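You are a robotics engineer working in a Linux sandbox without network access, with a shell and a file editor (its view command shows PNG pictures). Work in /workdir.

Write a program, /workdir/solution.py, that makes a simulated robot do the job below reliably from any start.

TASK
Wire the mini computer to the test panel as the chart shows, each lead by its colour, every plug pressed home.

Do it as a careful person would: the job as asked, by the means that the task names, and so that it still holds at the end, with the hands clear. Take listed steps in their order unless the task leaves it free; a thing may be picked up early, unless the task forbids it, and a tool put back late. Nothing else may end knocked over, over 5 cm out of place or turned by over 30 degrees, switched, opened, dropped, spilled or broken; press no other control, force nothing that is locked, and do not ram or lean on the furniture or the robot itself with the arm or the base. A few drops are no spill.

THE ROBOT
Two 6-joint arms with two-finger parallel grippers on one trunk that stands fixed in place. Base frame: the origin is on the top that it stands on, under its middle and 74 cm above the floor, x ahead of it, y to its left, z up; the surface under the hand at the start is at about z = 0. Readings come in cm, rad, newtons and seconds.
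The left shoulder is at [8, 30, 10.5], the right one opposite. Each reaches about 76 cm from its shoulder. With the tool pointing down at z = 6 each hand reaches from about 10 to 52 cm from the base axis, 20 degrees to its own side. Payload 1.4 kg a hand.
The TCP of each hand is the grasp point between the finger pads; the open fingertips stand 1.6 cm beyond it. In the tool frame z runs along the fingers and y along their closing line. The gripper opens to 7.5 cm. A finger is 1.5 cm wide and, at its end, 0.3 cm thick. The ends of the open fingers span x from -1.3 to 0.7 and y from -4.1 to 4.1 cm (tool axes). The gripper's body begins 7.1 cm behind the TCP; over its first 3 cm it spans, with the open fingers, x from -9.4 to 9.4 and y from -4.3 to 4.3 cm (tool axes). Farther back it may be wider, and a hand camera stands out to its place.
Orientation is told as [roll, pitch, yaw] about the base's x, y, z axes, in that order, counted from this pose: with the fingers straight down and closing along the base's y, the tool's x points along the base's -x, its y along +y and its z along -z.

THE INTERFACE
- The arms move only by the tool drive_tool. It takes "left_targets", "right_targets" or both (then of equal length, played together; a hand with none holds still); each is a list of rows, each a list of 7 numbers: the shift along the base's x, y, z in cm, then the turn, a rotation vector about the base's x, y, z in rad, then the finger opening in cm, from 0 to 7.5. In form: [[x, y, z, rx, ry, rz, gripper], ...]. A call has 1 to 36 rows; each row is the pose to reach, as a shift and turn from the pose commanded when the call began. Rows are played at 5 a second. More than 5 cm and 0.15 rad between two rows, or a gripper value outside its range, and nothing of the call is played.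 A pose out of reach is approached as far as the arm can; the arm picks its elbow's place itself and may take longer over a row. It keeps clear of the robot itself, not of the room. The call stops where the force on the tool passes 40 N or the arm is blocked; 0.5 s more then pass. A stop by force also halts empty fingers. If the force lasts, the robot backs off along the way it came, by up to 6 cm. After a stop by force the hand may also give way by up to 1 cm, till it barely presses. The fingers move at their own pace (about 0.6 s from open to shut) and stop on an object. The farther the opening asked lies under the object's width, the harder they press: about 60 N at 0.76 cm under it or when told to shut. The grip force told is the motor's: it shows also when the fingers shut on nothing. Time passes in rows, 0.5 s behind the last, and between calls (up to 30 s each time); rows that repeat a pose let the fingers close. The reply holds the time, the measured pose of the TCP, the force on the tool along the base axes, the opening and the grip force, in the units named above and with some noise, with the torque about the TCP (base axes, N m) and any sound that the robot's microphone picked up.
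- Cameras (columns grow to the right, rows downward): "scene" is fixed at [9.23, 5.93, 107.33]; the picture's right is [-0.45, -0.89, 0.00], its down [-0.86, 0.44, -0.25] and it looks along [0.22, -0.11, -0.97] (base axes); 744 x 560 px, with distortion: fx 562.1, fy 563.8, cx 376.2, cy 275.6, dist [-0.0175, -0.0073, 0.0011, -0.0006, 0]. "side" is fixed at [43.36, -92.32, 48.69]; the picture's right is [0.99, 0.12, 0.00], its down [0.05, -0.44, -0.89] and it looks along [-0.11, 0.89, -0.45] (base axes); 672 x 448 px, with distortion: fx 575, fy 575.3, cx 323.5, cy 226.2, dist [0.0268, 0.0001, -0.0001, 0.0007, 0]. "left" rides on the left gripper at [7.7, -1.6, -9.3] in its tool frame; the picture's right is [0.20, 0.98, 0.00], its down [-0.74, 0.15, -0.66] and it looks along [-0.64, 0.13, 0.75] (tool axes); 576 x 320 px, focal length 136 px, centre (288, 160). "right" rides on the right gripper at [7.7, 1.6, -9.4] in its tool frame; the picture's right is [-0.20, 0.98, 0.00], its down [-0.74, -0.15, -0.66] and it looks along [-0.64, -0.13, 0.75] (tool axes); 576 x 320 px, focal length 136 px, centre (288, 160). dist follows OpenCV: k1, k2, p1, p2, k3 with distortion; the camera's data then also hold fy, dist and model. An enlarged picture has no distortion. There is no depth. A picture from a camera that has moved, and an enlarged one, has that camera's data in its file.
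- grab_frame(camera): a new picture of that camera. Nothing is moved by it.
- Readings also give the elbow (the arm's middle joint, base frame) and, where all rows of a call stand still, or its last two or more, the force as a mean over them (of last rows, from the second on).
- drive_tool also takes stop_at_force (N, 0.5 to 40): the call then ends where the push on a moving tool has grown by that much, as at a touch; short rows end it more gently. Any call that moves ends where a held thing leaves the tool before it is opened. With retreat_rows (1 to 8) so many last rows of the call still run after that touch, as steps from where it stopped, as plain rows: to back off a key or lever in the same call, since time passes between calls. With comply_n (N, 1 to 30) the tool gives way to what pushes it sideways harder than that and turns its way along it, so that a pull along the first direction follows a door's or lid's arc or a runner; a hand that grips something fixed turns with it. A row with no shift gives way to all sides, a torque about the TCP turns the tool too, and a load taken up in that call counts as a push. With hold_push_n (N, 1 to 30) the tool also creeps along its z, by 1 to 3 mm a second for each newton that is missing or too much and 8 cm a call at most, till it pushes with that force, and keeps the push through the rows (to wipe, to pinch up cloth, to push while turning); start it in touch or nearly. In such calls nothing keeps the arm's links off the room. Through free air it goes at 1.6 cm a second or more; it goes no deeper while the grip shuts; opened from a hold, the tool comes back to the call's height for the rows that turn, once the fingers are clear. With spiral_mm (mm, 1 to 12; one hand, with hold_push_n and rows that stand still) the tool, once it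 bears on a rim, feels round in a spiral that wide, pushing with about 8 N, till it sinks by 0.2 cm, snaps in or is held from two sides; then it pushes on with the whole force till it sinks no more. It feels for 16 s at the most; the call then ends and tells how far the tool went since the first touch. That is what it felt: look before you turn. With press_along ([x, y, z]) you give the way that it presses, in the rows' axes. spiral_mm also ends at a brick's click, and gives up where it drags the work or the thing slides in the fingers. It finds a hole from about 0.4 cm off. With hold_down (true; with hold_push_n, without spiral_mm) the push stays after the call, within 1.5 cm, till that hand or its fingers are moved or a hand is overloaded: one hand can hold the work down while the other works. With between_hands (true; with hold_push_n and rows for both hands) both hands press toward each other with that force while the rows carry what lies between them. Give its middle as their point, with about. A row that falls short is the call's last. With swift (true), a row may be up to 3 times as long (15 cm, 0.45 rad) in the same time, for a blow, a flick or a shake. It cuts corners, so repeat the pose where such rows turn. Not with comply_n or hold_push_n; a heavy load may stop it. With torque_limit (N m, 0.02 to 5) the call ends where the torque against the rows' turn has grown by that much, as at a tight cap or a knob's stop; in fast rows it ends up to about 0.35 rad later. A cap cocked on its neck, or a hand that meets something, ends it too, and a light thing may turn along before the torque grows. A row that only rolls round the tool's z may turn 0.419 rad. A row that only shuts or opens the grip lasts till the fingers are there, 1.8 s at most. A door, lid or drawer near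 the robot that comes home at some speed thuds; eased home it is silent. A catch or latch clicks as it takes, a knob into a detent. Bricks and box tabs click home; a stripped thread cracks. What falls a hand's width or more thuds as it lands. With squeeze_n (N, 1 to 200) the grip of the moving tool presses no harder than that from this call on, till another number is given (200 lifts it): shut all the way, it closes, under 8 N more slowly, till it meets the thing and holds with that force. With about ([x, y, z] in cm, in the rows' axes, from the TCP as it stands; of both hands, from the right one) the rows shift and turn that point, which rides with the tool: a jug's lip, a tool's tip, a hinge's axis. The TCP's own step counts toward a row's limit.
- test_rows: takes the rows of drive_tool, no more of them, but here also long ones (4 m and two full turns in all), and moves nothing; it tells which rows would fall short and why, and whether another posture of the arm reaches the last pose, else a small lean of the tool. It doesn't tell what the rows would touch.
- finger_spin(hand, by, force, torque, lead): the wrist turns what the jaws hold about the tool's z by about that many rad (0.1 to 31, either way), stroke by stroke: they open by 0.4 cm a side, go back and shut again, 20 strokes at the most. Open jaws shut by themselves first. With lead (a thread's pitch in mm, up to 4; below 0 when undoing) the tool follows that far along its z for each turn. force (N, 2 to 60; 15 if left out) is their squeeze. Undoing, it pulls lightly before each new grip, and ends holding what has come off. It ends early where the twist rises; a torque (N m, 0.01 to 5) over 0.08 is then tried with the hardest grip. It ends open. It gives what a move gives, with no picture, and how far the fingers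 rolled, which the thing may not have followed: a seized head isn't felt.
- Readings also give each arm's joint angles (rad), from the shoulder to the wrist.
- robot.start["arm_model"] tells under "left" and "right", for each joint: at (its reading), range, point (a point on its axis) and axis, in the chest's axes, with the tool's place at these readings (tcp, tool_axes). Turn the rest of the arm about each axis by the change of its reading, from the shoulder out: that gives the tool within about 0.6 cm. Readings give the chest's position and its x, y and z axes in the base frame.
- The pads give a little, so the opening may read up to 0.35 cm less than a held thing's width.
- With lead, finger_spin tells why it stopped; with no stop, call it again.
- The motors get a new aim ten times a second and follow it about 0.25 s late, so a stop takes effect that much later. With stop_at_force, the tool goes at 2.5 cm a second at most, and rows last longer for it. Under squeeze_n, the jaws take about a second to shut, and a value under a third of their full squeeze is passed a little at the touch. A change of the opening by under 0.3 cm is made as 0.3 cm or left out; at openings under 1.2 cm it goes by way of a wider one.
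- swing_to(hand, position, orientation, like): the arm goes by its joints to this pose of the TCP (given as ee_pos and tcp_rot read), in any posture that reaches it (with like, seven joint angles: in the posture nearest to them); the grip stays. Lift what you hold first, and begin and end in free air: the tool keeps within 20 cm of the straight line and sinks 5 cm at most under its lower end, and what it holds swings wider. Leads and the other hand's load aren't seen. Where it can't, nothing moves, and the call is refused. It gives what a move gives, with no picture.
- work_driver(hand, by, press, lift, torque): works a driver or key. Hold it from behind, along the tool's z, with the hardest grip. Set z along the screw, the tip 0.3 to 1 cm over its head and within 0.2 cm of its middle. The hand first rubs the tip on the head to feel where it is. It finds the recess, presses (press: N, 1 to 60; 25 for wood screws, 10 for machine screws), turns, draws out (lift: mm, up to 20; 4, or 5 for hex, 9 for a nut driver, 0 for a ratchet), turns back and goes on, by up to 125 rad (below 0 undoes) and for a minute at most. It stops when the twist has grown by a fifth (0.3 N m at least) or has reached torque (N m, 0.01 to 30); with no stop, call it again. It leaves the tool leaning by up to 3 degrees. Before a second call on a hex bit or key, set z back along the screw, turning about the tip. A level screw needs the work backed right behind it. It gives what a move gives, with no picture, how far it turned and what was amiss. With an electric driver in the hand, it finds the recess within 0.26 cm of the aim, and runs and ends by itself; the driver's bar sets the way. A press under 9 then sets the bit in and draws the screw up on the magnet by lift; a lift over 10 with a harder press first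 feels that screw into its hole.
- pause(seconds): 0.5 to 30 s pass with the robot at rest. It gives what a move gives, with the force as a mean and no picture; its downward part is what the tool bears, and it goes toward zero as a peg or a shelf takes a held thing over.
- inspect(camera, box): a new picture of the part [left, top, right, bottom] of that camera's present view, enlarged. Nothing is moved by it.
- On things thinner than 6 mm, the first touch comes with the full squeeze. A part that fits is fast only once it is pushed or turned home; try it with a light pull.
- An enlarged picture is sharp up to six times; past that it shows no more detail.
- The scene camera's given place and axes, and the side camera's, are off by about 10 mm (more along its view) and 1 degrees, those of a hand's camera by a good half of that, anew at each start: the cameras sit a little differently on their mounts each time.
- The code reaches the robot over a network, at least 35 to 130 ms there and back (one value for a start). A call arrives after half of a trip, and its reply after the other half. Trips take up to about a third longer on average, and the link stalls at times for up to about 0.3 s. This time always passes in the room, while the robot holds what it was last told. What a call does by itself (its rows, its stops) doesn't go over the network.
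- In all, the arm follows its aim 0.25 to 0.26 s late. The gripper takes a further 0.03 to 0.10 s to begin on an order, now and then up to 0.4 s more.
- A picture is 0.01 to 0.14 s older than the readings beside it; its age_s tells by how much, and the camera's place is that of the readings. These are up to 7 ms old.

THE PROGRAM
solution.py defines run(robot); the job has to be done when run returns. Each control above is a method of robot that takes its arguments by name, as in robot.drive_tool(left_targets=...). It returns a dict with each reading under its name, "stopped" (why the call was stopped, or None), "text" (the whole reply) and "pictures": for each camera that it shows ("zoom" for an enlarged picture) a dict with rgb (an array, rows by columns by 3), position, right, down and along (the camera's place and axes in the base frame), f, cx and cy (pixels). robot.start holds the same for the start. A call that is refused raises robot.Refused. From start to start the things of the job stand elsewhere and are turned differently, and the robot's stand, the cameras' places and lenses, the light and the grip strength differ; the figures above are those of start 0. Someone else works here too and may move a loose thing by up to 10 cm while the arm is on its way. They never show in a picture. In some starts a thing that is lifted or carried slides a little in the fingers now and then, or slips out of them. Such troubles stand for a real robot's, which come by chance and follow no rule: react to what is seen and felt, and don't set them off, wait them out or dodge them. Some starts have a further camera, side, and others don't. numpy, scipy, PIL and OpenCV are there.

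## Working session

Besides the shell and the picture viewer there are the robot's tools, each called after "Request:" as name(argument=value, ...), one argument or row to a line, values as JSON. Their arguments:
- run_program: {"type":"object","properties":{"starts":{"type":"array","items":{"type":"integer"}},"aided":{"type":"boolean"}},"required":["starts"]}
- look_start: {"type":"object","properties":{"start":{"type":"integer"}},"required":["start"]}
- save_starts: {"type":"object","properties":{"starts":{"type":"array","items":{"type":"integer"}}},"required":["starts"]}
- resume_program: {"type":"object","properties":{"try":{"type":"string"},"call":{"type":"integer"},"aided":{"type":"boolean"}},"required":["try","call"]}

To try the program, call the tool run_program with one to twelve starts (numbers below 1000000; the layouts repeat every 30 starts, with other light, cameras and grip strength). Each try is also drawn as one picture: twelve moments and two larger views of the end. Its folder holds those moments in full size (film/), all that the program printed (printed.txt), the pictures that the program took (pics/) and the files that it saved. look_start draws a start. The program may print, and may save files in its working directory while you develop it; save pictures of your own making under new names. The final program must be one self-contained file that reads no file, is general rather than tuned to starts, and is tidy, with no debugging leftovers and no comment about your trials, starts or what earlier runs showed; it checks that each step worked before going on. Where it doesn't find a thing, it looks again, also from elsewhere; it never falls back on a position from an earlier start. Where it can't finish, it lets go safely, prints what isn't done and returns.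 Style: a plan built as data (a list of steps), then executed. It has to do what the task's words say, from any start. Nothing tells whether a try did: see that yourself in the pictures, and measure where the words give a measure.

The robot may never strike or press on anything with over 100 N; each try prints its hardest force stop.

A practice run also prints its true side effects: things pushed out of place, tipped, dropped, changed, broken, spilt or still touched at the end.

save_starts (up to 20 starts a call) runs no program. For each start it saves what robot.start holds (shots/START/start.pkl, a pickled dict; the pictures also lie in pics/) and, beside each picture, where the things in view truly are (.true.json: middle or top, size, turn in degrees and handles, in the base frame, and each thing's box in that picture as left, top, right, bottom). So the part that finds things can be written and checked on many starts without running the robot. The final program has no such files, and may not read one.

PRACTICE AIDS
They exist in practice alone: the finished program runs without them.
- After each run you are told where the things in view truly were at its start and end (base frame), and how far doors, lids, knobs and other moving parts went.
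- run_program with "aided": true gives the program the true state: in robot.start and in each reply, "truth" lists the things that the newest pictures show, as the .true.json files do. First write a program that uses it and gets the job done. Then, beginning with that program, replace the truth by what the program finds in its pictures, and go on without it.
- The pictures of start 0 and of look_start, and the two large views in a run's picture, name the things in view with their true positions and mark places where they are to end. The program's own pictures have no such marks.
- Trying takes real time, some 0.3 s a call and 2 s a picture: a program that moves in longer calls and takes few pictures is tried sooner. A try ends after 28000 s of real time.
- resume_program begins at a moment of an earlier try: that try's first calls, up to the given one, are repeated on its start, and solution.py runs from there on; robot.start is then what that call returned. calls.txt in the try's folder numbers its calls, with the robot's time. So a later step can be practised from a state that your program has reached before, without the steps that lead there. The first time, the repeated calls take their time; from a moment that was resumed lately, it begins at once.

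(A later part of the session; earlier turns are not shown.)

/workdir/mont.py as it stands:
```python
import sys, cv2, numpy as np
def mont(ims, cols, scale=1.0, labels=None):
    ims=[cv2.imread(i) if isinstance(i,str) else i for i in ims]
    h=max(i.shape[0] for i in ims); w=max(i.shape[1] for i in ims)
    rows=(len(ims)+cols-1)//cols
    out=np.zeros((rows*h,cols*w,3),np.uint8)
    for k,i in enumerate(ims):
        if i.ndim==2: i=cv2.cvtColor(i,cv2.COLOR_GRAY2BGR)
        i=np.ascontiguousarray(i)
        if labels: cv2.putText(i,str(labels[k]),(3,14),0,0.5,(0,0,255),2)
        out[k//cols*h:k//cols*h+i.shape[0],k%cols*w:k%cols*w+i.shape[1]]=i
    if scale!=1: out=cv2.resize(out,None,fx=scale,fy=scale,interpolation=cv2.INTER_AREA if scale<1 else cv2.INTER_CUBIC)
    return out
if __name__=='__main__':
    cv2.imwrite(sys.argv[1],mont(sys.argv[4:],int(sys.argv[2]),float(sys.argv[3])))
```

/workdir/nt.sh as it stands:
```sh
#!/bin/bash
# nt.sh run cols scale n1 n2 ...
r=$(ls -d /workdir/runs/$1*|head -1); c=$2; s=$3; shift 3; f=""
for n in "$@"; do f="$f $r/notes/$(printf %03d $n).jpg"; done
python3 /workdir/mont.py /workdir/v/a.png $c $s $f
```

Request:
run_program(
  starts=[28,51,54,56,60,62,63,65,66,68,71,73],
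)

```text
start 28: the program ran to its end; ended at 1043 s after 629 calls; force stops 1, the hardest at 40 N; side effects: none; picture: runs/030_start28/film.png
truly, at the start (base frame, cm): black test lead middle [23.3, -1.1, 0.3]; black lead plug middle [20.8, 31.2, 0.6], turned 4.0 degrees; black lead plug middle [25.9, -33.4, 0.6], turned -175.0 degrees; green test lead middle [37.2, -2.1, 0.3]; green lead plug middle [36.8, 30.3, 0.6], turned -2.0 degrees; green lead plug middle [37.3, -34.4, 0.6], turned -180.0 degrees; red test lead middle [16.4, -10.3, 0.2]; red lead plug middle [16.3, 22.1, 0.5], turned 0.0 degrees; red lead plug middle [16.5, -42.8, 0.5], turned -180.0 degrees; white test lead middle [32.5, -12.3, 0.3]; white lead plug middle [38.0, 19.2, 0.5], turned -19.0 degrees; white lead plug middle [26.4, -43.8, 0.5], turned 172.0 degrees; yellow test lead middle [26.5, -13.1, 0.3]; yellow lead plug middle [23.1, 19.2, 0.6], turned 5.0 degrees; yellow lead plug middle [30.9, -45.3, 0.6], turned -172.0 degrees; spacer middle [20.8, -52.3, 1.7], turned -90.0 degrees
truly, at the end (base frame, cm): black test lead middle [26.9, -0.5, 1.9]; black lead plug middle [38.9, 23.0, 4.6], turned -89.0 degrees; black lead plug middle [38.9, -20.0, 4.6], turned -90.0 degrees; green test lead middle [26.9, -3.2, 1.7]; green lead plug middle [38.9, 19.0, 4.5], turned -90.0 degrees; green lead plug middle [38.8, -24.0, 4.6], turned -89.0 degrees; red test lead middle [26.9, -8.3, 2.2]; red lead plug middle [39.0, 14.9, 4.5], turned -89.0 degrees; red lead plug middle [39.0, -32.0, 4.5], turned -90.0 degrees; white test lead middle [25.9, -10.0, 1.7]; white lead plug middle [39.0, 11.0, 4.6], turned -90.0 degrees; white lead plug middle [39.0, -28.0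, 4.6], turned -90.0 degrees; yellow test lead middle [26.7, -14.2, 1.7]; yellow lead plug middle [39.0, 7.0, 4.6], turned -90.0 degrees; yellow lead plug middle [39.1, -36.0, 4.6], turned -90.0 degrees; thumb nut middle [25.2, -52.3, 1.6], turned 180.0 degrees
The left hand was to plug the white lead into USB B, but: the lead is out of reach there
The left hand was to plug the white lead into USB B, but: the lead is not where it was
The left hand was to plug the green lead into VIDEO, but: the lead is out of reach there
The right hand was to plug the white lead into KEYS, but: the plug does not go in
The right hand was to plug the white lead into KEYS, but: the lead is not where it was
The right hand was to plug the white lead into KEYS, but: the lead is not where it was
The right hand was to press the yellow plug home, but: the plug did not snap in
All ten plugs are home.

start 51: the program ran to its end; ended at 642 s after 392 calls; force stops 1, the hardest at 40 N; side effects: none; picture: runs/030_start51/film.png
truly, at the start (base frame, cm): black test lead middle [18.4, -5.8, 0.3]; black lead plug middle [26.4, 25.4, 0.6], turned -12.0 degrees; black lead plug middle [13.0, -37.5, 0.6], turned 172.0 degrees; green test lead middle [33.9, -2.0, 0.3]; green lead plug middle [31.9, 29.8, 0.6], turned -1.0 degrees; green lead plug middle [33.4, -33.9, 0.6], turned -180.0 degrees; red test lead middle [20.4, -1.3, 0.4]; red lead plug middle [22.6, 30.7, 0.5], turned -4.0 degrees; red lead plug middle [17.8, -33.2, 0.5], turned 174.0 degrees; white test lead middle [31.1, -12.6, 0.3]; white lead plug middle [35.4, 19.2, 0.5], turned -8.0 degrees; white lead plug middle [28.0, -44.8, 0.5], turned 174.0 degrees; yellow test lead middle [20.6, -9.5,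 0.4]; yellow lead plug middle [21.3, 22.6, 0.6], turned -1.0 degrees; yellow lead plug middle [19.7, -41.7, 0.6], turned 177.0 degrees; spacer middle [20.8, -52.3, 1.7], turned -90.0 degrees
truly, at the end (base frame, cm): black test lead middle [27.0, -0.3, 1.9]; black lead plug middle [38.9, 23.0, 4.5], turned -89.0 degrees; black lead plug middle [38.9, -20.0, 4.6], turned -90.0 degrees; green test lead middle [26.0, -2.4, 1.4]; green lead plug middle [38.9, 19.0, 4.5], turned -89.0 degrees; green lead plug middle [38.9, -24.0, 4.5], turned -91.0 degrees; red test lead middle [27.5, -8.3, 1.9]; red lead plug middle [39.0, 15.0, 4.6], turned -90.0 degrees; red lead plug middle [39.0, -32.0, 4.5], turned -90.0 degrees; white test lead middle [25.8, -9.7, 1.4]; white lead plug middle [39.0, 11.0, 4.6], turned -90.0 degrees; white lead plug middle [39.0, -27.9, 4.6], turned -91.0 degrees; yellow test lead middle [26.5, -13.5, 1.9]; yellow lead plug middle [39.0, 7.0, 4.5], turned -90.0 degrees; yellow lead plug middle [39.0, -36.0, 4.5], turned -90.0 degrees; thumb nut middle [25.2, -52.3, 1.6], turned 180.0 degrees
The right hand was to plug the black lead into SUPPLY, but: the lead is not where it was
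The right hand was to plug the black lead into SUPPLY, but: the lead is not where it was
All ten plugs are home.

start 54: the program ran to its end; ended at 896 s after 558 calls; force stops 1, the hardest at 40 N; side effects: none; picture: runs/030_start54/film.png
truly, at the start (base frame, cm): black test lead middle [21.3, -0.3, 0.3]; black lead plug middle [26.4, 31.2, 0.6], turned -1.0 degrees; black lead plug middle [16.2, -31.7, 0.6], turned -179.0 degrees; green test lead middle [34.7, -8.5, 0.3]; green lead plug middle [35.2, 23.8, 0.6], turned -1.0 degrees; green lead plug middle [34.4, -40.9, 0.6], turned 179.0 degrees; red test lead middle [17.8, -11.4, 0.3]; red lead plug middle [17.0, 20.6, 0.5], turned 3.0 degrees; red lead plug middle [17.9, -43.5, 0.5], turned 172.0 degrees; white test lead middle [29.7, -9.4, 0.2]; white lead plug middle [28.8, 23.1, 0.5], turned 2.0 degrees; white lead plug middle [30.7, -41.8, 0.5], turned -178.0 degrees; yellow test lead middle [22.3, -8.5, 0.3]; yellow lead plug middle [22.8, 23.8, 0.6], turned -1.0 degrees; yellow lead plug middle [21.9, -40.8, 0.6], turned 179.0 degrees; thumb nut middle [25.2, -52.3, 1.6], turned 180.0 degrees
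truly, at the end (base frame, cm): black test lead middle [26.7, -0.7, 1.8]; black lead plug middle [38.9, 22.9, 4.6], turned -87.0 degrees; black lead plug middle [38.9, -20.0, 4.6], turned -91.0 degrees; green test lead middle [26.3, -2.2, 1.4]; green lead plug middle [38.9, 19.0, 4.5], turned -90.0 degrees; green lead plug middle [38.9, -24.0, 4.5], turned -90.0 degrees; red test lead middle [27.6, -9.8, 2.1]; red lead plug middle [39.0, 14.9, 4.6], turned -88.0 degrees; red lead plug middle [39.0, -32.0, 4.5], turned -90.0 degrees; white test lead middle [25.7, -9.6, 1.4]; white lead plug middle [39.0, 10.9, 4.6], turned -89.0 degrees; white lead plug middle [39.0, -28.0, 4.5], turned -91.0 degrees; yellow test lead middle [27.0, -14.4, 1.7]; yellow lead plug middle [39.0, 7.0, 4.6], turned -90.0 degrees; yellow lead plug middle [39.0, -36.0, 4.6], turned -90.0 degrees; thumb nut middle [25.2, -52.3, 1.6], turned 180.0 degrees
The right hand was to plug the black lead into SUPPLY, but: the lead is not where it was
The right hand was to plug the black lead into SUPPLY, but: the lead is not where it was
The right hand was to plug the black lead into SUPPLY, but: the lead is not where it was
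The right hand was to plug the black lead into SUPPLY, but: something holds the hand up
All ten plugs are home.

start 56: the program ran to its end; ended at 3538 s after 2170 calls; force stops 5, the hardest at 40 N; side effects: none; picture: runs/030_start56/film.png
truly, at the start (base frame, cm): black test lead middle [32.0, 3.4, 0.3]; black lead plug middle [31.7, 35.7, 0.6], turned 1.0 degrees; black lead plug middle [32.3, -29.0, 0.6], turned -179.0 degrees; green test lead middle [25.9, 1.6, 0.3]; green lead plug middle [24.2, 33.5, 0.6], turned 1.0 degrees; green lead plug middle [27.5, -30.5, 0.6], turned -176.0 degrees; red test lead middle [15.8, 6.2, 0.3]; red lead plug middle [17.7, 37.8, 0.5], turned -4.0 degrees; red lead plug middle [11.8, -24.2, 0.5], turned -170.0 degrees; white test lead middle [24.0, -9.6, 0.2]; white lead plug middle [26.0, 22.6, 0.5], turned -3.0 degrees; white lead plug middle [22.4, -42.0, 0.5], turned 177.0 degrees; yellow test lead middle [13.5, -11.7, 0.3]; yellow lead plug middle [16.0, 20.0, 0.6], turned -7.0 degrees; yellow lead plug middle [13.8, -43.9, 0.6], turned 178.0 degrees; wiring chart middle [56.5, -7.0, 17.9], turned -90.0 degrees
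truly, at the end (base frame, cm): black test lead middle [23.7, 5.2, 1.2]; black lead plug middle [28.1, 34.9, 1.1], turned -30.0 degrees; black lead plug middle [33.9, -20.0, 4.5], turned -91.0 degrees; green test lead middle [19.9, -0.5, 1.1]; green lead plug middle [24.1, 27.3, 0.6], turned -50.0 degrees; green lead plug middle [33.9, -23.9, 4.6], turned -91.0 degrees; red test lead middle [24.2, -10.9, 1.9]; red lead plug middle [34.0, 14.9, 4.6], turned -89.0 degrees; red lead plug middle [34.0, -32.0, 4.6], turned -91.0 degrees; white test lead middle [26.6, -3.1, 2.8]; white lead plug middle [34.0, 11.0, 4.6], turned -89.0 degrees; white lead plug middle [34.0, -27.8, 4.6], turned -94.0 degrees; yellow test lead middle [24.1, -9.1, 1.3]; yellow lead plug middle [29.2, 18.5, 0.6], turned -63.0 degrees; yellow lead plug middle [34.0, -35.8, 4.6], turned -95.0 degrees; thumb nut middle [20.2, -52.3, 1.6], turned 180.0 degrees
m at the red plug, but: the fingers did not close on the lead alone
The left hand was to plug the yellow lead into LAN, but: the fingers did not close on the lead alone
The right hand was to plug the red lead into DISK, but: the fingers do not get down beside the lead
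The right hand was to plug the red lead into DISK, but: the plug does not come within reach
The right hand was to plug the red lead into DISK, but: the plug does not come within reach
The right hand was to plug the red lead into DISK, but: the plug does not come within reach
The right hand was to plug the red lead into DISK, but: the lead is not where it was
The right hand was to plug the red lead into DISK, but: the lead is not where it was
The right hand was to plug the red lead into DISK, but: the plug sits askew in the fingers
The right hand was to plug the red lead into DISK, but: the lead is not where it was
The right hand was to plug the red lead into DISK, but: the lead is not where it was
The right hand was to plug the red lead into DISK, but: the plug does not come within reach
The right hand was to press the black plug home, but: the plug did not snap in
The right hand was to press the white plug home, but: the plug did not snap in
The right hand was to plug the yellow lead into TEST NET, but: the fingers do not get down beside the lead
The right hand was to plug the yellow lead into TEST NET, but: the pose is out of reach
The right hand was to plug the yellow lead into TEST NET, but: the pose is out of reach
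The left hand was to make room at the yellow plug, but: something holds the hand up
The left hand was to plug the black lead into POWER, but: something holds the hand up
The left hand was to plug the black lead into POWER, but: the lead is not where it was
The left hand was to make room at the white plug, but: the fingers do not get down beside the lead
The left hand was to plug the black lead into POWER, but: the lead is out of reach
The left hand was to plug the black lead into POWER, but: the plug is not to be seen
The left hand was to plug the white lead into USB B, but: the fingers do not get down beside the lead
The left hand was to plug the black lead into POWER, but: the lead is not where it was
The left hand was to plug the black lead into POWER, but: the lead is not where it was
Not done: the black lead is not home in POWER; the green lead is not home in VIDEO; the red lead is not home in USB A; the white lead is not home in USB B; the yellow lead is not home in LAN

start 60: the program ran to its end; ended at 670 s after 390 calls; force stops 0; side effects: none; picture: runs/030_start60/film.png
truly, at the start (base frame, cm): black test lead middle [31.4, -11.6, 0.3]; black lead plug middle [27.5, 20.1, 0.6], turned 0.0 degrees; black lead plug middle [35.6, -43.4, 0.6], turned -173.0 degrees; green test lead middle [29.7, -3.6, 0.3]; green lead plug middle [33.8, 28.4, 0.6], turned -5.0 degrees; green lead plug middle [26.5, -35.6, 0.6], turned 174.0 degrees; red test lead middle [16.7, -7.5, 0.2]; red lead plug middle [14.5, 24.8, 0.5], turned 4.0 degrees; red lead plug middle [19.0, -39.9, 0.5], turned -176.0 degrees; white test lead middle [33.6, -1.3, 0.3]; white lead plug middle [29.3, 30.7, 0.5], turned 3.0 degrees; white lead plug middle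 [37.9, -33.3, 0.5], turned -172.0 degrees; yellow test lead middle [22.2, -9.9, 0.3]; yellow lead plug middle [21.7, 22.6, 0.6], turned 1.0 degrees; yellow lead plug middle [22.7, -42.4, 0.6], turned -179.0 degrees; spacer middle [20.8, -52.3, 1.7], turned -90.0 degrees
truly, at the end (base frame, cm): black test lead middle [26.3, 0.8, 1.6]; black lead plug middle [38.9, 23.0, 4.5], turned -90.0 degrees; black lead plug middle [38.9, -20.0, 4.6], turned -91.0 degrees; green test lead middle [26.4, -1.7, 1.5]; green lead plug middle [38.9, 19.0, 4.5], turned -90.0 degrees; green lead plug middle [38.9, -24.0, 4.5], turned -90.0 degrees; red test lead middle [27.1, -8.8, 2.2]; red lead plug middle [39.0, 14.9, 4.6], turned -89.0 degrees; red lead plug middle [39.0, -32.0, 4.5], turned -90.0 degrees; white test lead middle [25.9, -6.6, 1.5]; white lead plug middle [39.0, 11.0, 4.6], turned -91.0 degrees; white lead plug middle [39.0, -28.0, 4.5], turned -89.0 degrees; yellow test lead middle [26.1, -13.9, 1.7]; yellow lead plug middle [39.0, 7.0, 4.6], turned -90.0 degrees; yellow lead plug middle [39.0, -36.0, 4.5], turned -90.0 degrees; thumb nut middle [25.2, -52.3, 1.6], turned 180.0 degrees
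The left hand was to press the green plug home, but: the plug did not snap in
All ten plugs are home.

start 62: the program ran to its end; ended at 7948 s after 4604 calls; force stops 13, the hardest at 40 N; side effects: none; picture: runs/030_start62/film.png
truly, at the start (base frame, cm): black test lead middle [23.0, 2.0, 0.3]; black lead plug middle [20.8, 34.2, 0.6], turned 4.0 degrees; black lead plug middle [25.3, -30.3, 0.6], turned -176.0 degrees; green test lead middle [35.0, -6.4, 0.3]; green lead plug middle [35.4, 25.1, 0.6], turned 12.0 degrees; green lead plug middle [31.6, -38.0, 0.6], turned 175.0 degrees; red test lead middle [16.3, -9.9, 0.2]; red lead plug middle [15.8, 22.6, 0.5], turned 1.0 degrees; red lead plug middle [16.9, -42.3, 0.5], turned -179.0 degrees; white test lead middle [32.1, -11.8, 0.4]; white lead plug middle [30.2, 20.6, 0.5], turned 5.0 degrees; white lead plug middle [35.5, -44.0, 0.5], turned -174.0 degrees; yellow test lead middle [34.8, 1.5, 0.3]; yellow lead plug middle [31.7, 33.6, 0.6], turned 3.0 degrees; yellow lead plug middle [35.4, -30.7, 0.6], turned 178.0 degrees; wiring chart middle [61.3, -12.8, 17.9], turned -91.0 degrees
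truly, at the end (base frame, cm): black test lead middle [26.2, 1.4, 1.5]; black lead plug middle [38.9, 23.0, 4.6], turned -90.0 degrees; black lead plug middle [38.9, -20.0, 4.5], turned -90.0 degrees; green test lead middle [26.5, -3.2, 1.5]; green lead plug middle [38.9, 19.0, 4.6], turned -90.0 degrees; green lead plug middle [38.9, -24.0, 4.5], turned -90.0 degrees; red test lead middle [27.4, -8.5, 2.1]; red lead plug middle [39.0, 14.9, 4.6], turned -89.0 degrees; red lead plug middle [39.0, -32.0, 4.6], turned -91.0 degrees; white test lead middle [28.7, -12.2, 1.5]; white lead plug middle [39.0, 11.0, 4.6], turned -90.0 degrees; white lead plug middle [39.0, -28.0, 4.6], turned -88.0 degrees; yellow test lead middle [27.6, -13.9, 1.1]; yellow lead plug middle [39.0, 7.0, 4.6], turned -88.0 degrees; yellow lead plug middle [33.5, -44.0, 0.7], turned -152.0 degrees; thumb nut middle [25.2, -52.3, 1.6], turned 180.0 degrees
g the yellow lead into TEST NET, but: the plug does not come within reach
The right hand was to plug the yellow lead into TEST NET, but: the plug does not come within reach
The right hand was to plug the yellow lead into TEST NET, but: the plug does not come within reach
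The right hand was to plug the yellow lead into TEST NET, but: the plug does not come within reach
The right hand was to plug the yellow lead into TEST NET, but: the plug does not come within reach
The right hand was to plug the yellow lead into TEST NET, but: the plug does not come within reach
The right hand was to plug the yellow lead into TEST NET, but: the plug does not come within reach
The right hand was to plug the yellow lead into TEST NET, but: the plug does not come within reach
The right hand was to plug the yellow lead into TEST NET, but: the plug does not come within reach
The right hand was to plug the yellow lead into TEST NET, but: the plug does not come within reach
The right hand was to plug the yellow lead into TEST NET, but: the plug does not come within reach
The right hand was to plug the yellow lead into TEST NET, but: the plug does not come within reach
The right hand was to plug the yellow lead into TEST NET, but: the plug does not come within reach
The right hand was to plug the yellow lead into TEST NET, but: the plug does not come within reach
The right hand was to plug the yellow lead into TEST NET, but: the plug does not come within reach
The right hand was to plug the yellow lead into TEST NET, but: the plug does not come within reach
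The right hand was to plug the yellow lead into TEST NET, but: the plug does not come within reach
The right hand was to plug the yellow lead into TEST NET, but: the plug does not come within reach
The right hand was to plug the yellow lead into TEST NET, but: the plug does not come within reach
The right hand was to plug the yellow lead into TEST NET, but: the plug does not come within reach
The right hand was to plug the yellow lead into TEST NET, but: the plug does not come within reach
The right hand was to plug the yellow lead into TEST NET, but: the plug does not come within reach
The right hand was to plug the yellow lead into TEST NET, but: the plug does not come within reach
The right hand was to plug the yellow lead into TEST NET, but: the plug does not come within reach
The right hand was to plug the yellow lead into TEST NET, but: the plug does not come within reach
Not done: the yellow lead is not home in TEST NET

start 63: the program ran to its end; ended at 746 s after 457 calls; force stops 1, the hardest at 40 N; side effects: none; picture: runs/030_start63/film.png
truly, at the start (base frame, cm): black test lead middle [31.9, 6.3, 0.3]; black lead plug middle [31.7, 38.5, 0.6], turned 0.0 degrees; black lead plug middle [31.7, -25.9, 0.6], turned -179.0 degrees; green test lead middle [37.5, 2.3, 0.3]; green lead plug middle [38.8, 34.7, 0.6], turned -2.0 degrees; green lead plug middle [36.3, -30.0, 0.6], turned 178.0 degrees; red test lead middle [16.3, -1.7, 0.2]; red lead plug middle [14.9, 30.8, 0.5], turned 2.0 degrees; red lead plug middle [17.7, -34.1, 0.5], turned -178.0 degrees; white test lead middle [30.2, -9.7, 0.3]; white lead plug middle [30.6, 22.7, 0.7], turned -3.0 degrees; white lead plug middle [30.8, -42.0, 0.5], turned 180.0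 degrees; yellow test lead middle [25.9, -1.0, 0.3]; yellow lead plug middle [30.4, 31.1, 0.6], turned -9.0 degrees; yellow lead plug middle [21.4, -33.2, 0.6], turned 172.0 degrees; thumb nut middle [25.2, -52.3, 1.6], turned 180.0 degrees
truly, at the end (base frame, cm): black test lead middle [26.3, 0.8, 1.5]; black lead plug middle [38.9, 23.0, 4.5], turned -90.0 degrees; black lead plug middle [38.9, -20.0, 4.5], turned -90.0 degrees; green test lead middle [26.1, -1.6, 1.6]; green lead plug middle [38.9, 19.0, 4.6], turned -90.0 degrees; green lead plug middle [38.9, -24.0, 4.5], turned -90.0 degrees; red test lead middle [27.1, -8.7, 2.1]; red lead plug middle [39.0, 14.9, 4.5], turned -89.0 degrees; red lead plug middle [39.0, -32.0, 4.5], turned -90.0 degrees; white test lead middle [25.5, -7.2, 1.6]; white lead plug middle [39.0, 10.9, 4.6], turned -88.0 degrees; white lead plug middle [39.0, -28.0, 4.6], turned -90.0 degrees; yellow test lead middle [26.4, -13.8, 1.7]; yellow lead plug middle [39.0, 7.0, 4.6], turned -90.0 degrees; yellow lead plug middle [39.0, -36.0, 4.5], turned -90.0 degrees; thumb nut middle [25.2, -52.3, 1.6], turned 180.0 degrees
All ten plugs are home.

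start 65: the program ran to its end; ended at 651 s after 380 calls; force stops 1, the hardest at 40 N; side effects: none; picture: runs/030_start65/film.png
truly, at the start (base frame, cm): black test lead middle [24.9, -6.1, 0.3]; black lead plug middle [23.4, 26.1, 0.6], turned 12.0 degrees; black lead plug middle [25.6, -38.4, 0.6], turned -178.0 degrees; green test lead middle [34.8, -9.5, 0.3]; green lead plug middle [32.9, 22.8, 0.6], turned 4.0 degrees; green lead plug middle [36.9, -41.8, 0.6], turned -176.0 degrees; red test lead middle [12.5, -16.0, 0.2]; red lead plug middle [10.8, 16.4, 0.5], turned 3.0 degrees; red lead plug middle [14.2, -48.4, 0.5], turned -177.0 degrees; white test lead middle [29.6, -14.3, 0.2]; white lead plug middle [29.0, 18.1, 0.5], turned 1.0 degrees; white lead plug middle [30.3, -46.7, 0.5], turned -179.0 degrees; yellow test lead middle [20.8, -15.7, 0.3]; yellow lead plug middle [21.2, 16.8, 0.6], turned -1.0 degrees; yellow lead plug middle [19.4, -48.2, 0.6], turned 177.0 degrees; wiring chart middle [61.5, -10.3, 17.9], turned -92.0 degrees
truly, at the end (base frame, cm): black test lead middle [26.6, -4.2, 1.5]; black lead plug middle [38.9, 18.0, 4.5], turned -90.0 degrees; black lead plug middle [38.9, -25.0, 4.5], turned -90.0 degrees; green test lead middle [26.4, -7.4, 1.6]; green lead plug middle [38.9, 14.0, 4.6], turned -90.0 degrees; green lead plug middle [38.9, -29.0, 4.6], turned -90.0 degrees; red test lead middle [27.1, -14.0, 2.3]; red lead plug middle [39.0, 9.9, 4.5], turned -89.0 degrees; red lead plug middle [39.0, -37.0, 4.5], turned -90.0 degrees; white test lead middle [26.0, -12.7, 1.6]; white lead plug middle [39.0, 6.0, 4.6], turned -90.0 degrees; white lead plug middle [39.0, -33.0, 4.6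], turned -90.0 degrees; yellow test lead middle [26.2, -18.9, 1.7]; yellow lead plug middle [39.0, 2.0, 4.6], turned -89.0 degrees; yellow lead plug middle [39.0, -41.0, 4.6], turned -90.0 degrees; thumb nut middle [25.2, -57.3, 1.6], turned 180.0 degrees
All ten plugs are home.

start 66: the program ran to its end; ended at 783 s after 458 calls; force stops 1, the hardest at 40 N; side effects: none; picture: runs/030_start66/film.png
truly, at the start (base frame, cm): black test lead middle [25.3, 0.7, 0.3]; black lead plug middle [20.3, 32.3, 0.6], turned 14.0 degrees; black lead plug middle [26.6, -31.4, 0.6], turned -178.0 degrees; green test lead middle [38.9, 1.8, 0.3]; green lead plug middle [40.6, 34.1, 0.6], turned -3.0 degrees; green lead plug middle [37.3, -30.5, 0.6], turned 177.0 degrees; red test lead middle [23.2, 6.8, 0.2]; red lead plug middle [27.8, 38.8, 0.5], turned -7.0 degrees; red lead plug middle [18.7, -25.4, 0.5], turned 172.0 degrees; white test lead middle [31.2, -10.2, 0.2]; white lead plug middle [36.1, 21.9, 0.5], turned -9.0 degrees; white lead plug middle [26.2, -42.3, 0.5], turned 169.0 degrees; yellow test lead middle [14.7, -13.5, 0.3]; yellow lead plug middle [14.2, 19.0, 0.6], turned 1.0 degrees; yellow lead plug middle [15.2, -46.0, 0.6], turned -179.0 degrees; thumb nut middle [25.2, -52.3, 1.6], turned 180.0 degrees
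truly, at the end (base frame, cm): black test lead middle [26.7, 1.3, 1.6]; black lead plug middle [38.9, 23.0, 4.5], turned -90.0 degrees; black lead plug middle [38.9, -20.0, 4.5], turned -90.0 degrees; green test lead middle [26.8, -2.3, 1.6]; green lead plug middle [38.9, 19.0, 4.5], turned -90.0 degrees; green lead plug middle [38.9, -24.0, 4.6], turned -89.0 degrees; red test lead middle [27.0, -8.5, 2.1]; red lead plug middle [39.0, 15.0, 4.5], turned -89.0 degrees; red lead plug middle [39.0, -32.0, 4.5], turned -90.0 degrees; white test lead middle [26.1, -7.9, 1.5]; white lead plug middle [39.0, 11.0, 4.6], turned -90.0 degrees; white lead plug middle [39.0, -28.0, 4.5], turned -90.0 degrees; yellow test lead middle [26.0, -14.3, 1.7]; yellow lead plug middle [39.0, 7.0, 4.6], turned -90.0 degrees; yellow lead plug middle [39.0, -36.0, 4.5], turned -90.0 degrees; thumb nut middle [25.2, -52.3, 1.6], turned 180.0 degrees
The left hand was to make room at the green plug, but: the lead is not where it was
The left hand was to plug the white lead into USB B, but: the lead is out of reach there
The left hand was to press the green plug home, but: the plug did not snap in
All ten plugs are home.

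start 68: the program ran to its end; ended at 687 s after 424 calls; force stops 1, the hardest at 40 N; side effects: none; picture: runs/030_start68/film.png
truly, at the start (base frame, cm): black test lead middle [22.8, 6.6, 0.3]; black lead plug middle [22.8, 38.8, 0.6], turned -2.0 degrees; black lead plug middle [21.0, -25.5, 0.6], turned 168.0 degrees; green test lead middle [29.6, 1.0, 0.3]; green lead plug middle [28.0, 33.4, 0.6], turned 3.0 degrees; green lead plug middle [31.3, -31.3, 0.6], turned -177.0 degrees; red test lead middle [14.7, 10.2, 0.2]; red lead plug middle [16.8, 42.6, 0.5], turned -4.0 degrees; red lead plug middle [12.6, -22.2, 0.5], turned 176.0 degrees; white test lead middle [26.7, -6.2, 0.2]; white lead plug middle [25.4, 26.2, 0.5], turned 2.0 degrees; white lead plug middle [28.1, -38.6, 0.5], turned -178.0 degrees; yellow test lead middle [21.1, -7.3, 0.3]; yellow lead plug middle [19.0, 24.7, 0.6], turned 2.0 degrees; yellow lead plug middle [24.5, -39.3, 0.6], turned -176.0 degrees; new mainboard middle [34.5, -56.5, 4.2], turned -90.0 degrees
truly, at the end (base frame, cm): black test lead middle [22.0, 5.7, 1.5]; black lead plug middle [33.9, 28.0, 4.5], turned -90.0 degrees; black lead plug middle [33.9, -15.0, 4.5], turned -90.0 degrees; green test lead middle [21.9, 1.7, 1.6]; green lead plug middle [33.9, 24.0, 4.5], turned -90.0 degrees; green lead plug middle [33.9, -19.0, 4.5], turned -90.0 degrees; red test lead middle [22.0, -3.8, 2.2]; red lead plug middle [34.0, 20.0, 4.5], turned -90.0 degrees; red lead plug middle [34.0, -27.0, 4.6], turned -90.0 degrees; white test lead middle [21.3, -3.7, 1.6]; white lead plug middle [34.0, 16.0, 4.6], turned -90.0 degrees; white lead plug middle [34.0, -23.0, 4.6], turned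 -90.0 degrees; yellow test lead middle [21.8, -8.0, 1.5]; yellow lead plug middle [34.0, 12.0, 4.6], turned -90.0 degrees; yellow lead plug middle [34.1, -31.0, 4.6], turned -90.0 degrees; thumb nut middle [20.2, -47.3, 1.6], turned 180.0 degrees
The right hand was to plug the green lead into SCREEN, but: the lead is out of reach there
The left hand was to press the green plug home, but: the plug did not snap in
All ten plugs are home.

start 71: the program ran to its end; ended at 7046 s after 4316 calls; force stops 7, the hardest at 40 N; side effects: none; picture: runs/030_start71/film.png
truly, at the start (base frame, cm): black test lead middle [15.1, -13.9, 0.3]; black lead plug middle [15.3, 18.5, 0.6], turned 0.0 degrees; black lead plug middle [15.0, -46.2, 0.6], turned 180.0 degrees; green test lead middle [30.1, -13.4, 0.3]; green lead plug middle [33.9, 18.8, 0.6], turned -6.0 degrees; green lead plug middle [27.5, -45.6, 0.6], turned 174.0 degrees; red test lead middle [11.7, -13.2, 0.2]; red lead plug middle [12.3, 19.3, 0.5], turned -1.0 degrees; red lead plug middle [11.1, -45.6, 0.5], turned 179.0 degrees; white test lead middle [37.6, -12.2, 0.2]; white lead plug middle [37.9, 20.2, 0.5], turned 0.0 degrees; white lead plug middle [37.5, -44.7, 0.5], turned 180.0 degrees; yellow test lead middle [31.7, -5.4, 0.3]; yellow lead plug middle [28.9, 26.5, 0.6], turned 3.0 degrees; yellow lead plug middle [34.1, -37.4, 0.6], turned -177.0 degrees; thumb nut middle [25.2, -52.3, 1.6], turned 180.0 degrees
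truly, at the end (base frame, cm): black test lead middle [28.6, 3.8, 1.7]; black lead plug middle [38.9, 23.0, 4.5], turned -90.0 degrees; black lead plug middle [38.9, -20.0, 4.6], turned -90.0 degrees; green test lead middle [27.8, -5.0, 1.7]; green lead plug middle [38.9, 19.0, 4.6], turned -90.0 degrees; green lead plug middle [38.9, -24.0, 4.5], turned -89.0 degrees; red test lead middle [27.3, -8.7, 2.0]; red lead plug middle [39.0, 14.9, 4.6], turned -89.0 degrees; red lead plug middle [39.0, -32.0, 4.6], turned -91.0 degrees; white test lead middle [26.3, -11.8, 1.5]; white lead plug middle [39.0, 10.9, 4.6], turned -88.0 degrees; white lead plug middle [39.0, -28.0, 4.6], turned -90.0 degrees; yellow test lead middle [29.4, -15.3, 1.5]; yellow lead plug middle [39.0, 6.9, 4.6], turned -88.0 degrees; yellow lead plug middle [39.0, -36.0, 4.5], turned -90.0 degrees; thumb nut middle [25.2, -52.3, 1.6], turned 180.0 degrees
not come within reach
The right hand was to plug the yellow lead into TEST NET, but: the plug does not come within reach
The right hand was to plug the yellow lead into TEST NET, but: the plug does not come within reach
The right hand was to plug the yellow lead into TEST NET, but: the plug does not come within reach
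The right hand was to plug the yellow lead into TEST NET, but: the plug does not come within reach
The right hand was to plug the yellow lead into TEST NET, but: the plug does not come within reach
The right hand was to plug the yellow lead into TEST NET, but: the plug does not come within reach
The right hand was to plug the yellow lead into TEST NET, but: the plug does not come within reach
The right hand was to plug the yellow lead into TEST NET, but: the plug does not come within reach
The right hand was to plug the yellow lead into TEST NET, but: the plug does not come within reach
The right hand was to plug the yellow lead into TEST NET, but: the plug does not come within reach
The right hand was to plug the yellow lead into TEST NET, but: the plug does not come within reach
The right hand was to plug the yellow lead into TEST NET, but: the plug does not come within reach
The right hand was to plug the yellow lead into TEST NET, but: the plug does not come within reach
The right hand was to plug the yellow lead into TEST NET, but: the plug does not come within reach
The right hand was to plug the yellow lead into TEST NET, but: the plug does not come within reach
The right hand was to plug the yellow lead into TEST NET, but: the plug does not come within reach
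The right hand was to plug the yellow lead into TEST NET, but: the plug does not come within reach
The right hand was to plug the yellow lead into TEST NET, but: the plug does not come within reach
The right hand was to plug the yellow lead into TEST NET, but: the plug does not come within reach
The right hand was to plug the yellow lead into TEST NET, but: the plug does not come within reach
The right hand was to plug the yellow lead into TEST NET, but: the plug does not come within reach
The right hand was to plug the yellow lead into TEST NET, but: the plug does not come within reach
The right hand was to plug the yellow lead into TEST NET, but: the plug does not come within reach
The right hand was to plug the yellow lead into TEST NET, but: the plug does not come within reach
The left hand was to press the green plug home, but: the plug did not snap in
All ten plugs are home.

start 73: the program ran to its end; ended at 798 s after 474 calls; force stops 2, the hardest at 40 N; side effects: none; picture: runs/030_start73/film.png
truly, at the start (base frame, cm): black test lead middle [23.6, 2.3, 0.3]; black lead plug middle [23.4, 34.6, 0.6], turned 1.0 degrees; black lead plug middle [23.9, -30.1, 0.6], turned -180.0 degrees; green test lead middle [35.3, 1.8, 0.3]; green lead plug middle [34.7, 34.2, 0.6], turned 1.0 degrees; green lead plug middle [36.0, -30.5, 0.6], turned -179.0 degrees; red test lead middle [18.5, -0.2, 0.2]; red lead plug middle [20.2, 32.1, 0.5], turned -7.0 degrees; red lead plug middle [16.7, -32.6, 0.5], turned 177.0 degrees; white test lead middle [37.9, -7.7, 0.2]; white lead plug middle [38.5, 24.8, 0.5], turned -1.0 degrees; white lead plug middle [37.5, -40.1, 0.5], turned 179.0 degrees; yellow test lead middle [21.3, -8.9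, 0.3]; yellow lead plug middle [22.9, 23.5, 0.7], turned -14.0 degrees; yellow lead plug middle [21.8, -41.4, 0.6], turned -179.0 degrees; thumb nut middle [25.2, -52.3, 1.6], turned 180.0 degrees
truly, at the end (base frame, cm): black test lead middle [26.3, 0.0, 1.6]; black lead plug middle [38.9, 23.0, 4.5], turned -91.0 degrees; black lead plug middle [38.9, -20.0, 4.6], turned -90.0 degrees; green test lead middle [27.3, -2.8, 1.5]; green lead plug middle [38.9, 19.0, 4.6], turned -91.0 degrees; green lead plug middle [38.9, -24.0, 4.5], turned -90.0 degrees; red test lead middle [27.1, -8.6, 2.4]; red lead plug middle [39.0, 14.9, 4.5], turned -89.0 degrees; red lead plug middle [39.0, -32.0, 4.5], turned -90.0 degrees; white test lead middle [26.0, -8.3, 1.6]; white lead plug middle [39.0, 11.0, 4.6], turned -90.0 degrees; white lead plug middle [39.0, -28.0, 4.6], turned -90.0 degrees; yellow test lead middle [26.1, -13.8, 1.7]; yellow lead plug middle [39.1, 7.0, 4.6], turned -90.0 degrees; yellow lead plug middle [39.0, -36.0, 4.5], turned -90.0 degrees; thumb nut middle [25.2, -52.3, 1.6], turned 180.0 degrees
The left hand was to press the black plug home, but: the plug did not snap in
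All ten plugs are home.
```

```bash
cd /workdir; python3 sm.py 030_start62 380 1100 | cut -c1-900; python3 sm.py 030_start62 | grep -o "TIPPED" | wc -l
```

```text
DONE | S2 0.72(17.0 -40.5)-90 
401 R yellow(room): 0.58(34.6 -33.3)-90 | SHIFT i0 r1.6 n68 | grip -0.3 n72 | TIPPED -1 | S2 0.59(34.3 -33.2)-90 
441 R yellow(room): 0.59(34.3 -33.2)-90 | SHIFT i0 r1.4 n75 | HIGH 1.216 | grip -0.3 n80 | TIPPED 1 | S6 0.71(34.8 -33.4)-83 
505 R yellow(room): 0.71(34.8 -33.4)-83 | SHIFT i0 r1.0 n87 | !! the lead is not where it was n90 | S6 0.60(34.7 -33.4)-90 
538 R yellow(room): 0.60(34.7 -33.4)-90 | SHIFT i1 r0.6 n97 | HIGH 0.42 | grip -0.26 n99 | bed(28 -40)-92 c-2.7 | S2 0.74(26.5 -40.0)-105 
568 R green: 0.82(30.9 -36.9)-120 | grip -0.05 n105 | DONE | S2 
619 R white: 0.81(32.2 -47.8)-75 | grip -0.12 n113 | DONE | S2 
666 R black: 0.62(26.0 -30.9)-90 | HIGH 0.557 | grip -0.09 n121 | felt -0.3 | DONE | S2 
729 R yellow: 0.73(26.5 -39.7)-90 | grip -0.33 n131 | TIPPED -1 | S2 0.73(26.4 -39.8)-90 | grip -0.3 n137 | TIPPED 1 | S2 0.74(26.4 -39.8)-90 | grip -0.3 n143 | TIPPED -1 | S2 0.72(26.1 -39.8)-90 | grip -0.3 n149 | TIPPED 1 | S2 0.72(26.4 -39.1)-90 | grip -0.3 n155 | TIPPED -1 | S2 0.73(26.0 -39.9)-90 | HIGH 0.477 | grip -0.3 n161 | TIPPED 1 | S2 0.73(26.5 -39.9)-90 | grip -0.3 n167 | TIPPED -1 | S2 0.72(26.4 -39.9)-90 | grip -0.3 n173 | TIPPED 1 | S2 0.72(26.5 -39.9)-90 | !! the plug does not come within reach n175 
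993 R yellow: 0.72(26.5 -39.9)-90 | grip -0.3 n179 | TIPPED -1 | S2 0.72(26.5 -40.0)-90 | grip -0.3 n185 | TIPPED 1 | S2 0.72(26.5 -40.0)-90 | grip -0.3 n191 | TIPPED -1
226
```

```bash
cd /workdir; python3 sm.py 030_start62 0 380 | cut -c1-600; echo; python3 sm.py 030_start71 0 1000 | cut -c1-520; python3 sm.py 030_start71 6700 7100 | cut -c1-900
```

```text
S4 
42 L green(room): 0.82(35.1 24.7)105 | SHIFT i0 r2.2 n6 | grip -0.05 n8 | bed(26 25)63 c-2.1 | S2 0.82(25.0 25.4)89 
75 L white: 0.85(30.1 19.9)96 | grip -0.12 n12 | DONE | S4 
128 L yellow: 0.82(30.9 32.9)96 | grip -0.11 n21 | DONE | S4 
182 L green: 0.83(23.6 23.7)81 | grip -0.07 n30 | DONE | S4 
238 L black: 0.78(19.3 34.0)96 | SHIFT i0 r2.5 n38 | grip -0.06 n40 | bed(25 32)92 c-3.2 | S1 0.72(24.5 33.0)83 | grip -0.06 n43 | felt -0.439 | DONE | S2 
326 L red: 0.81(15.4 21.7)89 | SHIFT i0 r2.3 n50 | grip -0.09 n52 | bed(23 23)63 c-1.7 | S2 0.84(22.9 21.3)66 | grip -0.14 n56

S3 
38 L white: 0.85(36.7 20.1)89 | SHIFT i0 r2.1 n5 | HIGH 0.401 | grip -0.05 n8 | bed(23 17)49 c-2.3 | S2 0.83(21.8 17.1)68 | grip -0.08 n13 | DONE | S3 
115 L green: 0.78(32.9 19.0)83 | STOP row 6 (left hand): the force on the tool passed its limit a | grip -0.06 n21 | felt -0.207 | DONE | S3 
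166 L black: 0.77(15.0 20.0)89 | SHIFT i0 r1.9 n29 | HIGH 0.398 | grip -0.04 n32 | bed(21 19)49 c-1.9 | S2 0.66(19.4 17.5)53 | grip -0.08 n36 | DONE | S3 
247 L yellow: 0.87(28.1 26.7)89 | grip -0.12 n45 | DONE | S3 
296 L red: 0.85(11.8 20.8)89 | SHIFT i1 r7.0 n52 | HIGH 0.475 | grip -0.36 n54 | bed(23 23)63 c-0.8 | S2 0.84(21.8 20.6)59 | grip -0.12 n58 | DONE | check green 0.957 -0.183 1.546 | S2 0.86(10.8 -39.4)-98 
367 R white: 0.78(37.6 -44.1)-83 | SHIFT i0 r4.5 n70 | STOP row 5 (right hand): the force on the tool passed its limit  | grip -0.08 n73 | bed(25 -42)-77 c-1.4 | S1 0.82(24.1 -45.0)-96 | grip -0.12 n77 | DONE | S2 
433 R black: 0.83(14.8 -32.7)-96 | SHIFT i11 r0.8 n83 | STOP row 6 (right hand): the force on the tool passed its limit  | grip -0.32 n85 | bed(29 -21)-63 c-0.0 | S2 0.57(24.9 -18.0)-105 | SHIFT i1 r2.1 n88 | grip -0.1 n90 | bed(30 -17)-63 c-1.6 | S1 0.61(30.5 -18.6)-90 | grip -0.04 n93 | DONE | S2 
536 R green: 0.79(27.6 -38.4)-81 | grip -0.06 n100 | DONE | S2 
581 R red: 0.86(10.9 -39.3)-98 | SHIFT i16 r4.5 n106 | HIGH 0.37 | grip -0.32 n108 | bed(24 -40)-92 c-2.3 | S2 0.86(17.0 -30.8)-128 | SHIFT i0 r2.4 n111 | grip -0.08 n113 | bed(25 -36)-92 c-2.6 | S1 0.80(25.7 -36.3)-83 | grip -0.08 n116 | DONE | S2 
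682 R yellow: 0.84(32.7 -38.9)-81 | grip -0.3 n125 | TIPPED -1 | S2 0.84(32.4 -39.9)-90 | grip -0.3 n131 | TIPPED 1 | S2 0.83(32.5 -40.1)-90 | grip -0.3 n137 | TIPPED -1 | S2 0.85(32.1 -40.6)-96 | grip -0.3 n143 | TIPPED 1 | S2 0.82(32.3 -41.0)-96 | grip -0.3 n149 | TIPPED -1 | S2 0.80(32.5 -41.4)-90 | grip -0.3 n155 | TIPPED 1 | S2 0.82(32.9 -41.6)-90 | grip -0.3 n161 | TIPPED -1 | S2 0.81(32.8 -42.0)-90 | grip -0.3 n167 | TIPPED 1 | S2 0.83(33.2 -42.0)-83 | !! the plug does not come within reach n169 
922 R yellow: 0.83(33.2 -42.0)-83 | grip -0.3 n173 | TIPPED -1 | S2 0.83(33.1 -42.5)-90 | grip -0.3 n179 | TIPPED 1 | S2 0.84(33.7 -42.7)-81 | grip -0.3 n185 | TIPPED -1
grip -0.3 n1353 | TIPPED -1 | S2 0.82(38.0 -49.0)-68 | grip -0.3 n1359 | TIPPED 1 | S2 0.84(38.1 -49.0)-66 | grip -0.3 n1365 | TIPPED -1 | S2 0.82(38.3 -48.9)-66 | grip -0.3 n1370 | TIPPED 1 | S2 0.84(38.4 -49.0)-68 | grip -0.3 n1376 | TIPPED -1 | S2 0.81(38.6 -49.0)-66 | grip -0.3 n1382 | TIPPED 1 | S2 0.84(38.7 -49.1)-68 | grip -0.3 n1387 | TIPPED -1 | S2 0.83(38.7 -49.0)-68 | grip -0.3 n1393 | TIPPED 1 | S2 0.80(38.9 -49.0)-66 | !! the plug does not come within reach n1395 | S2 0.80(39.1 -49.3)-66 
6939 R yellow: 0.80(39.1 -49.3)-66 | SHIFT i1 r4.1 n1398 | grip -0.39 n1400 | bed(30 -43)-63 c-2.7 | S1 0.86(29.4 -43.5)-59 | grip -0.12 n1403 | DONE 
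7010 L green(reseat): | RESEAT green False | !! the plug did not snap in n1423
```

```bash
cd /workdir; ./nt.sh 030_start62 3 0.8 130 131 132 134 136 137 
```

```text
(no output)
```

View /workdir/v/a.png

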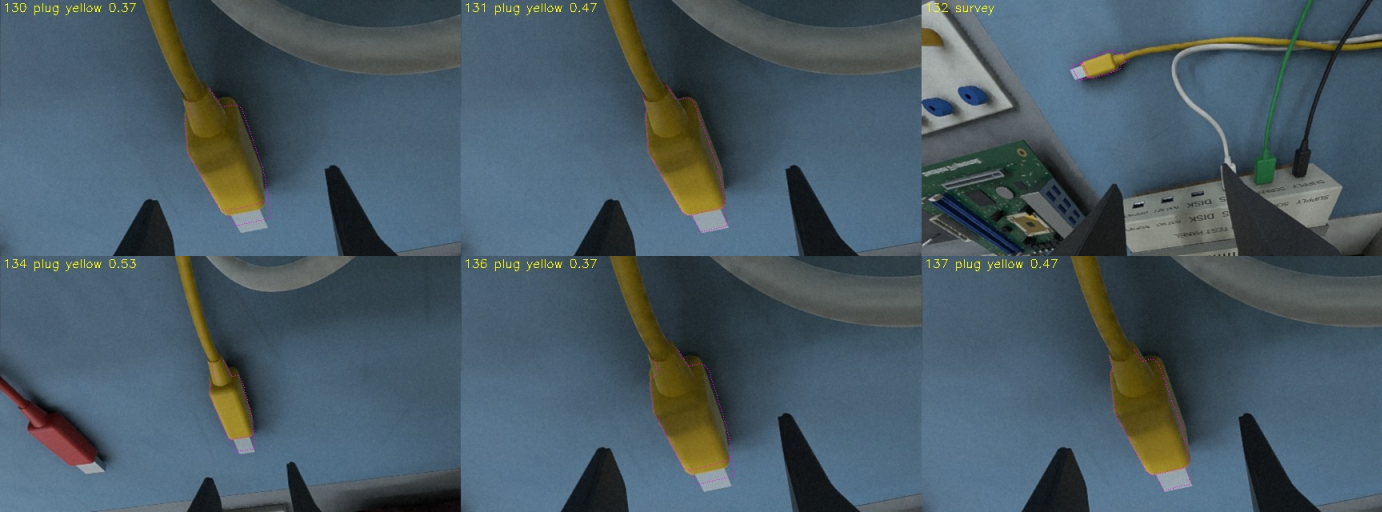

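Request:
save_starts(
  starts=[62,71],
)

```text
shots/62: start.pkl, pics/000_scene.true.json, pics/000_right.true.json, pics/000_left.true.json, pics/000_side.true.json
shots/71: start.pkl, pics/000_scene.true.json, pics/000_right.true.json, pics/000_left.true.json, pics/000_side.true.json
```

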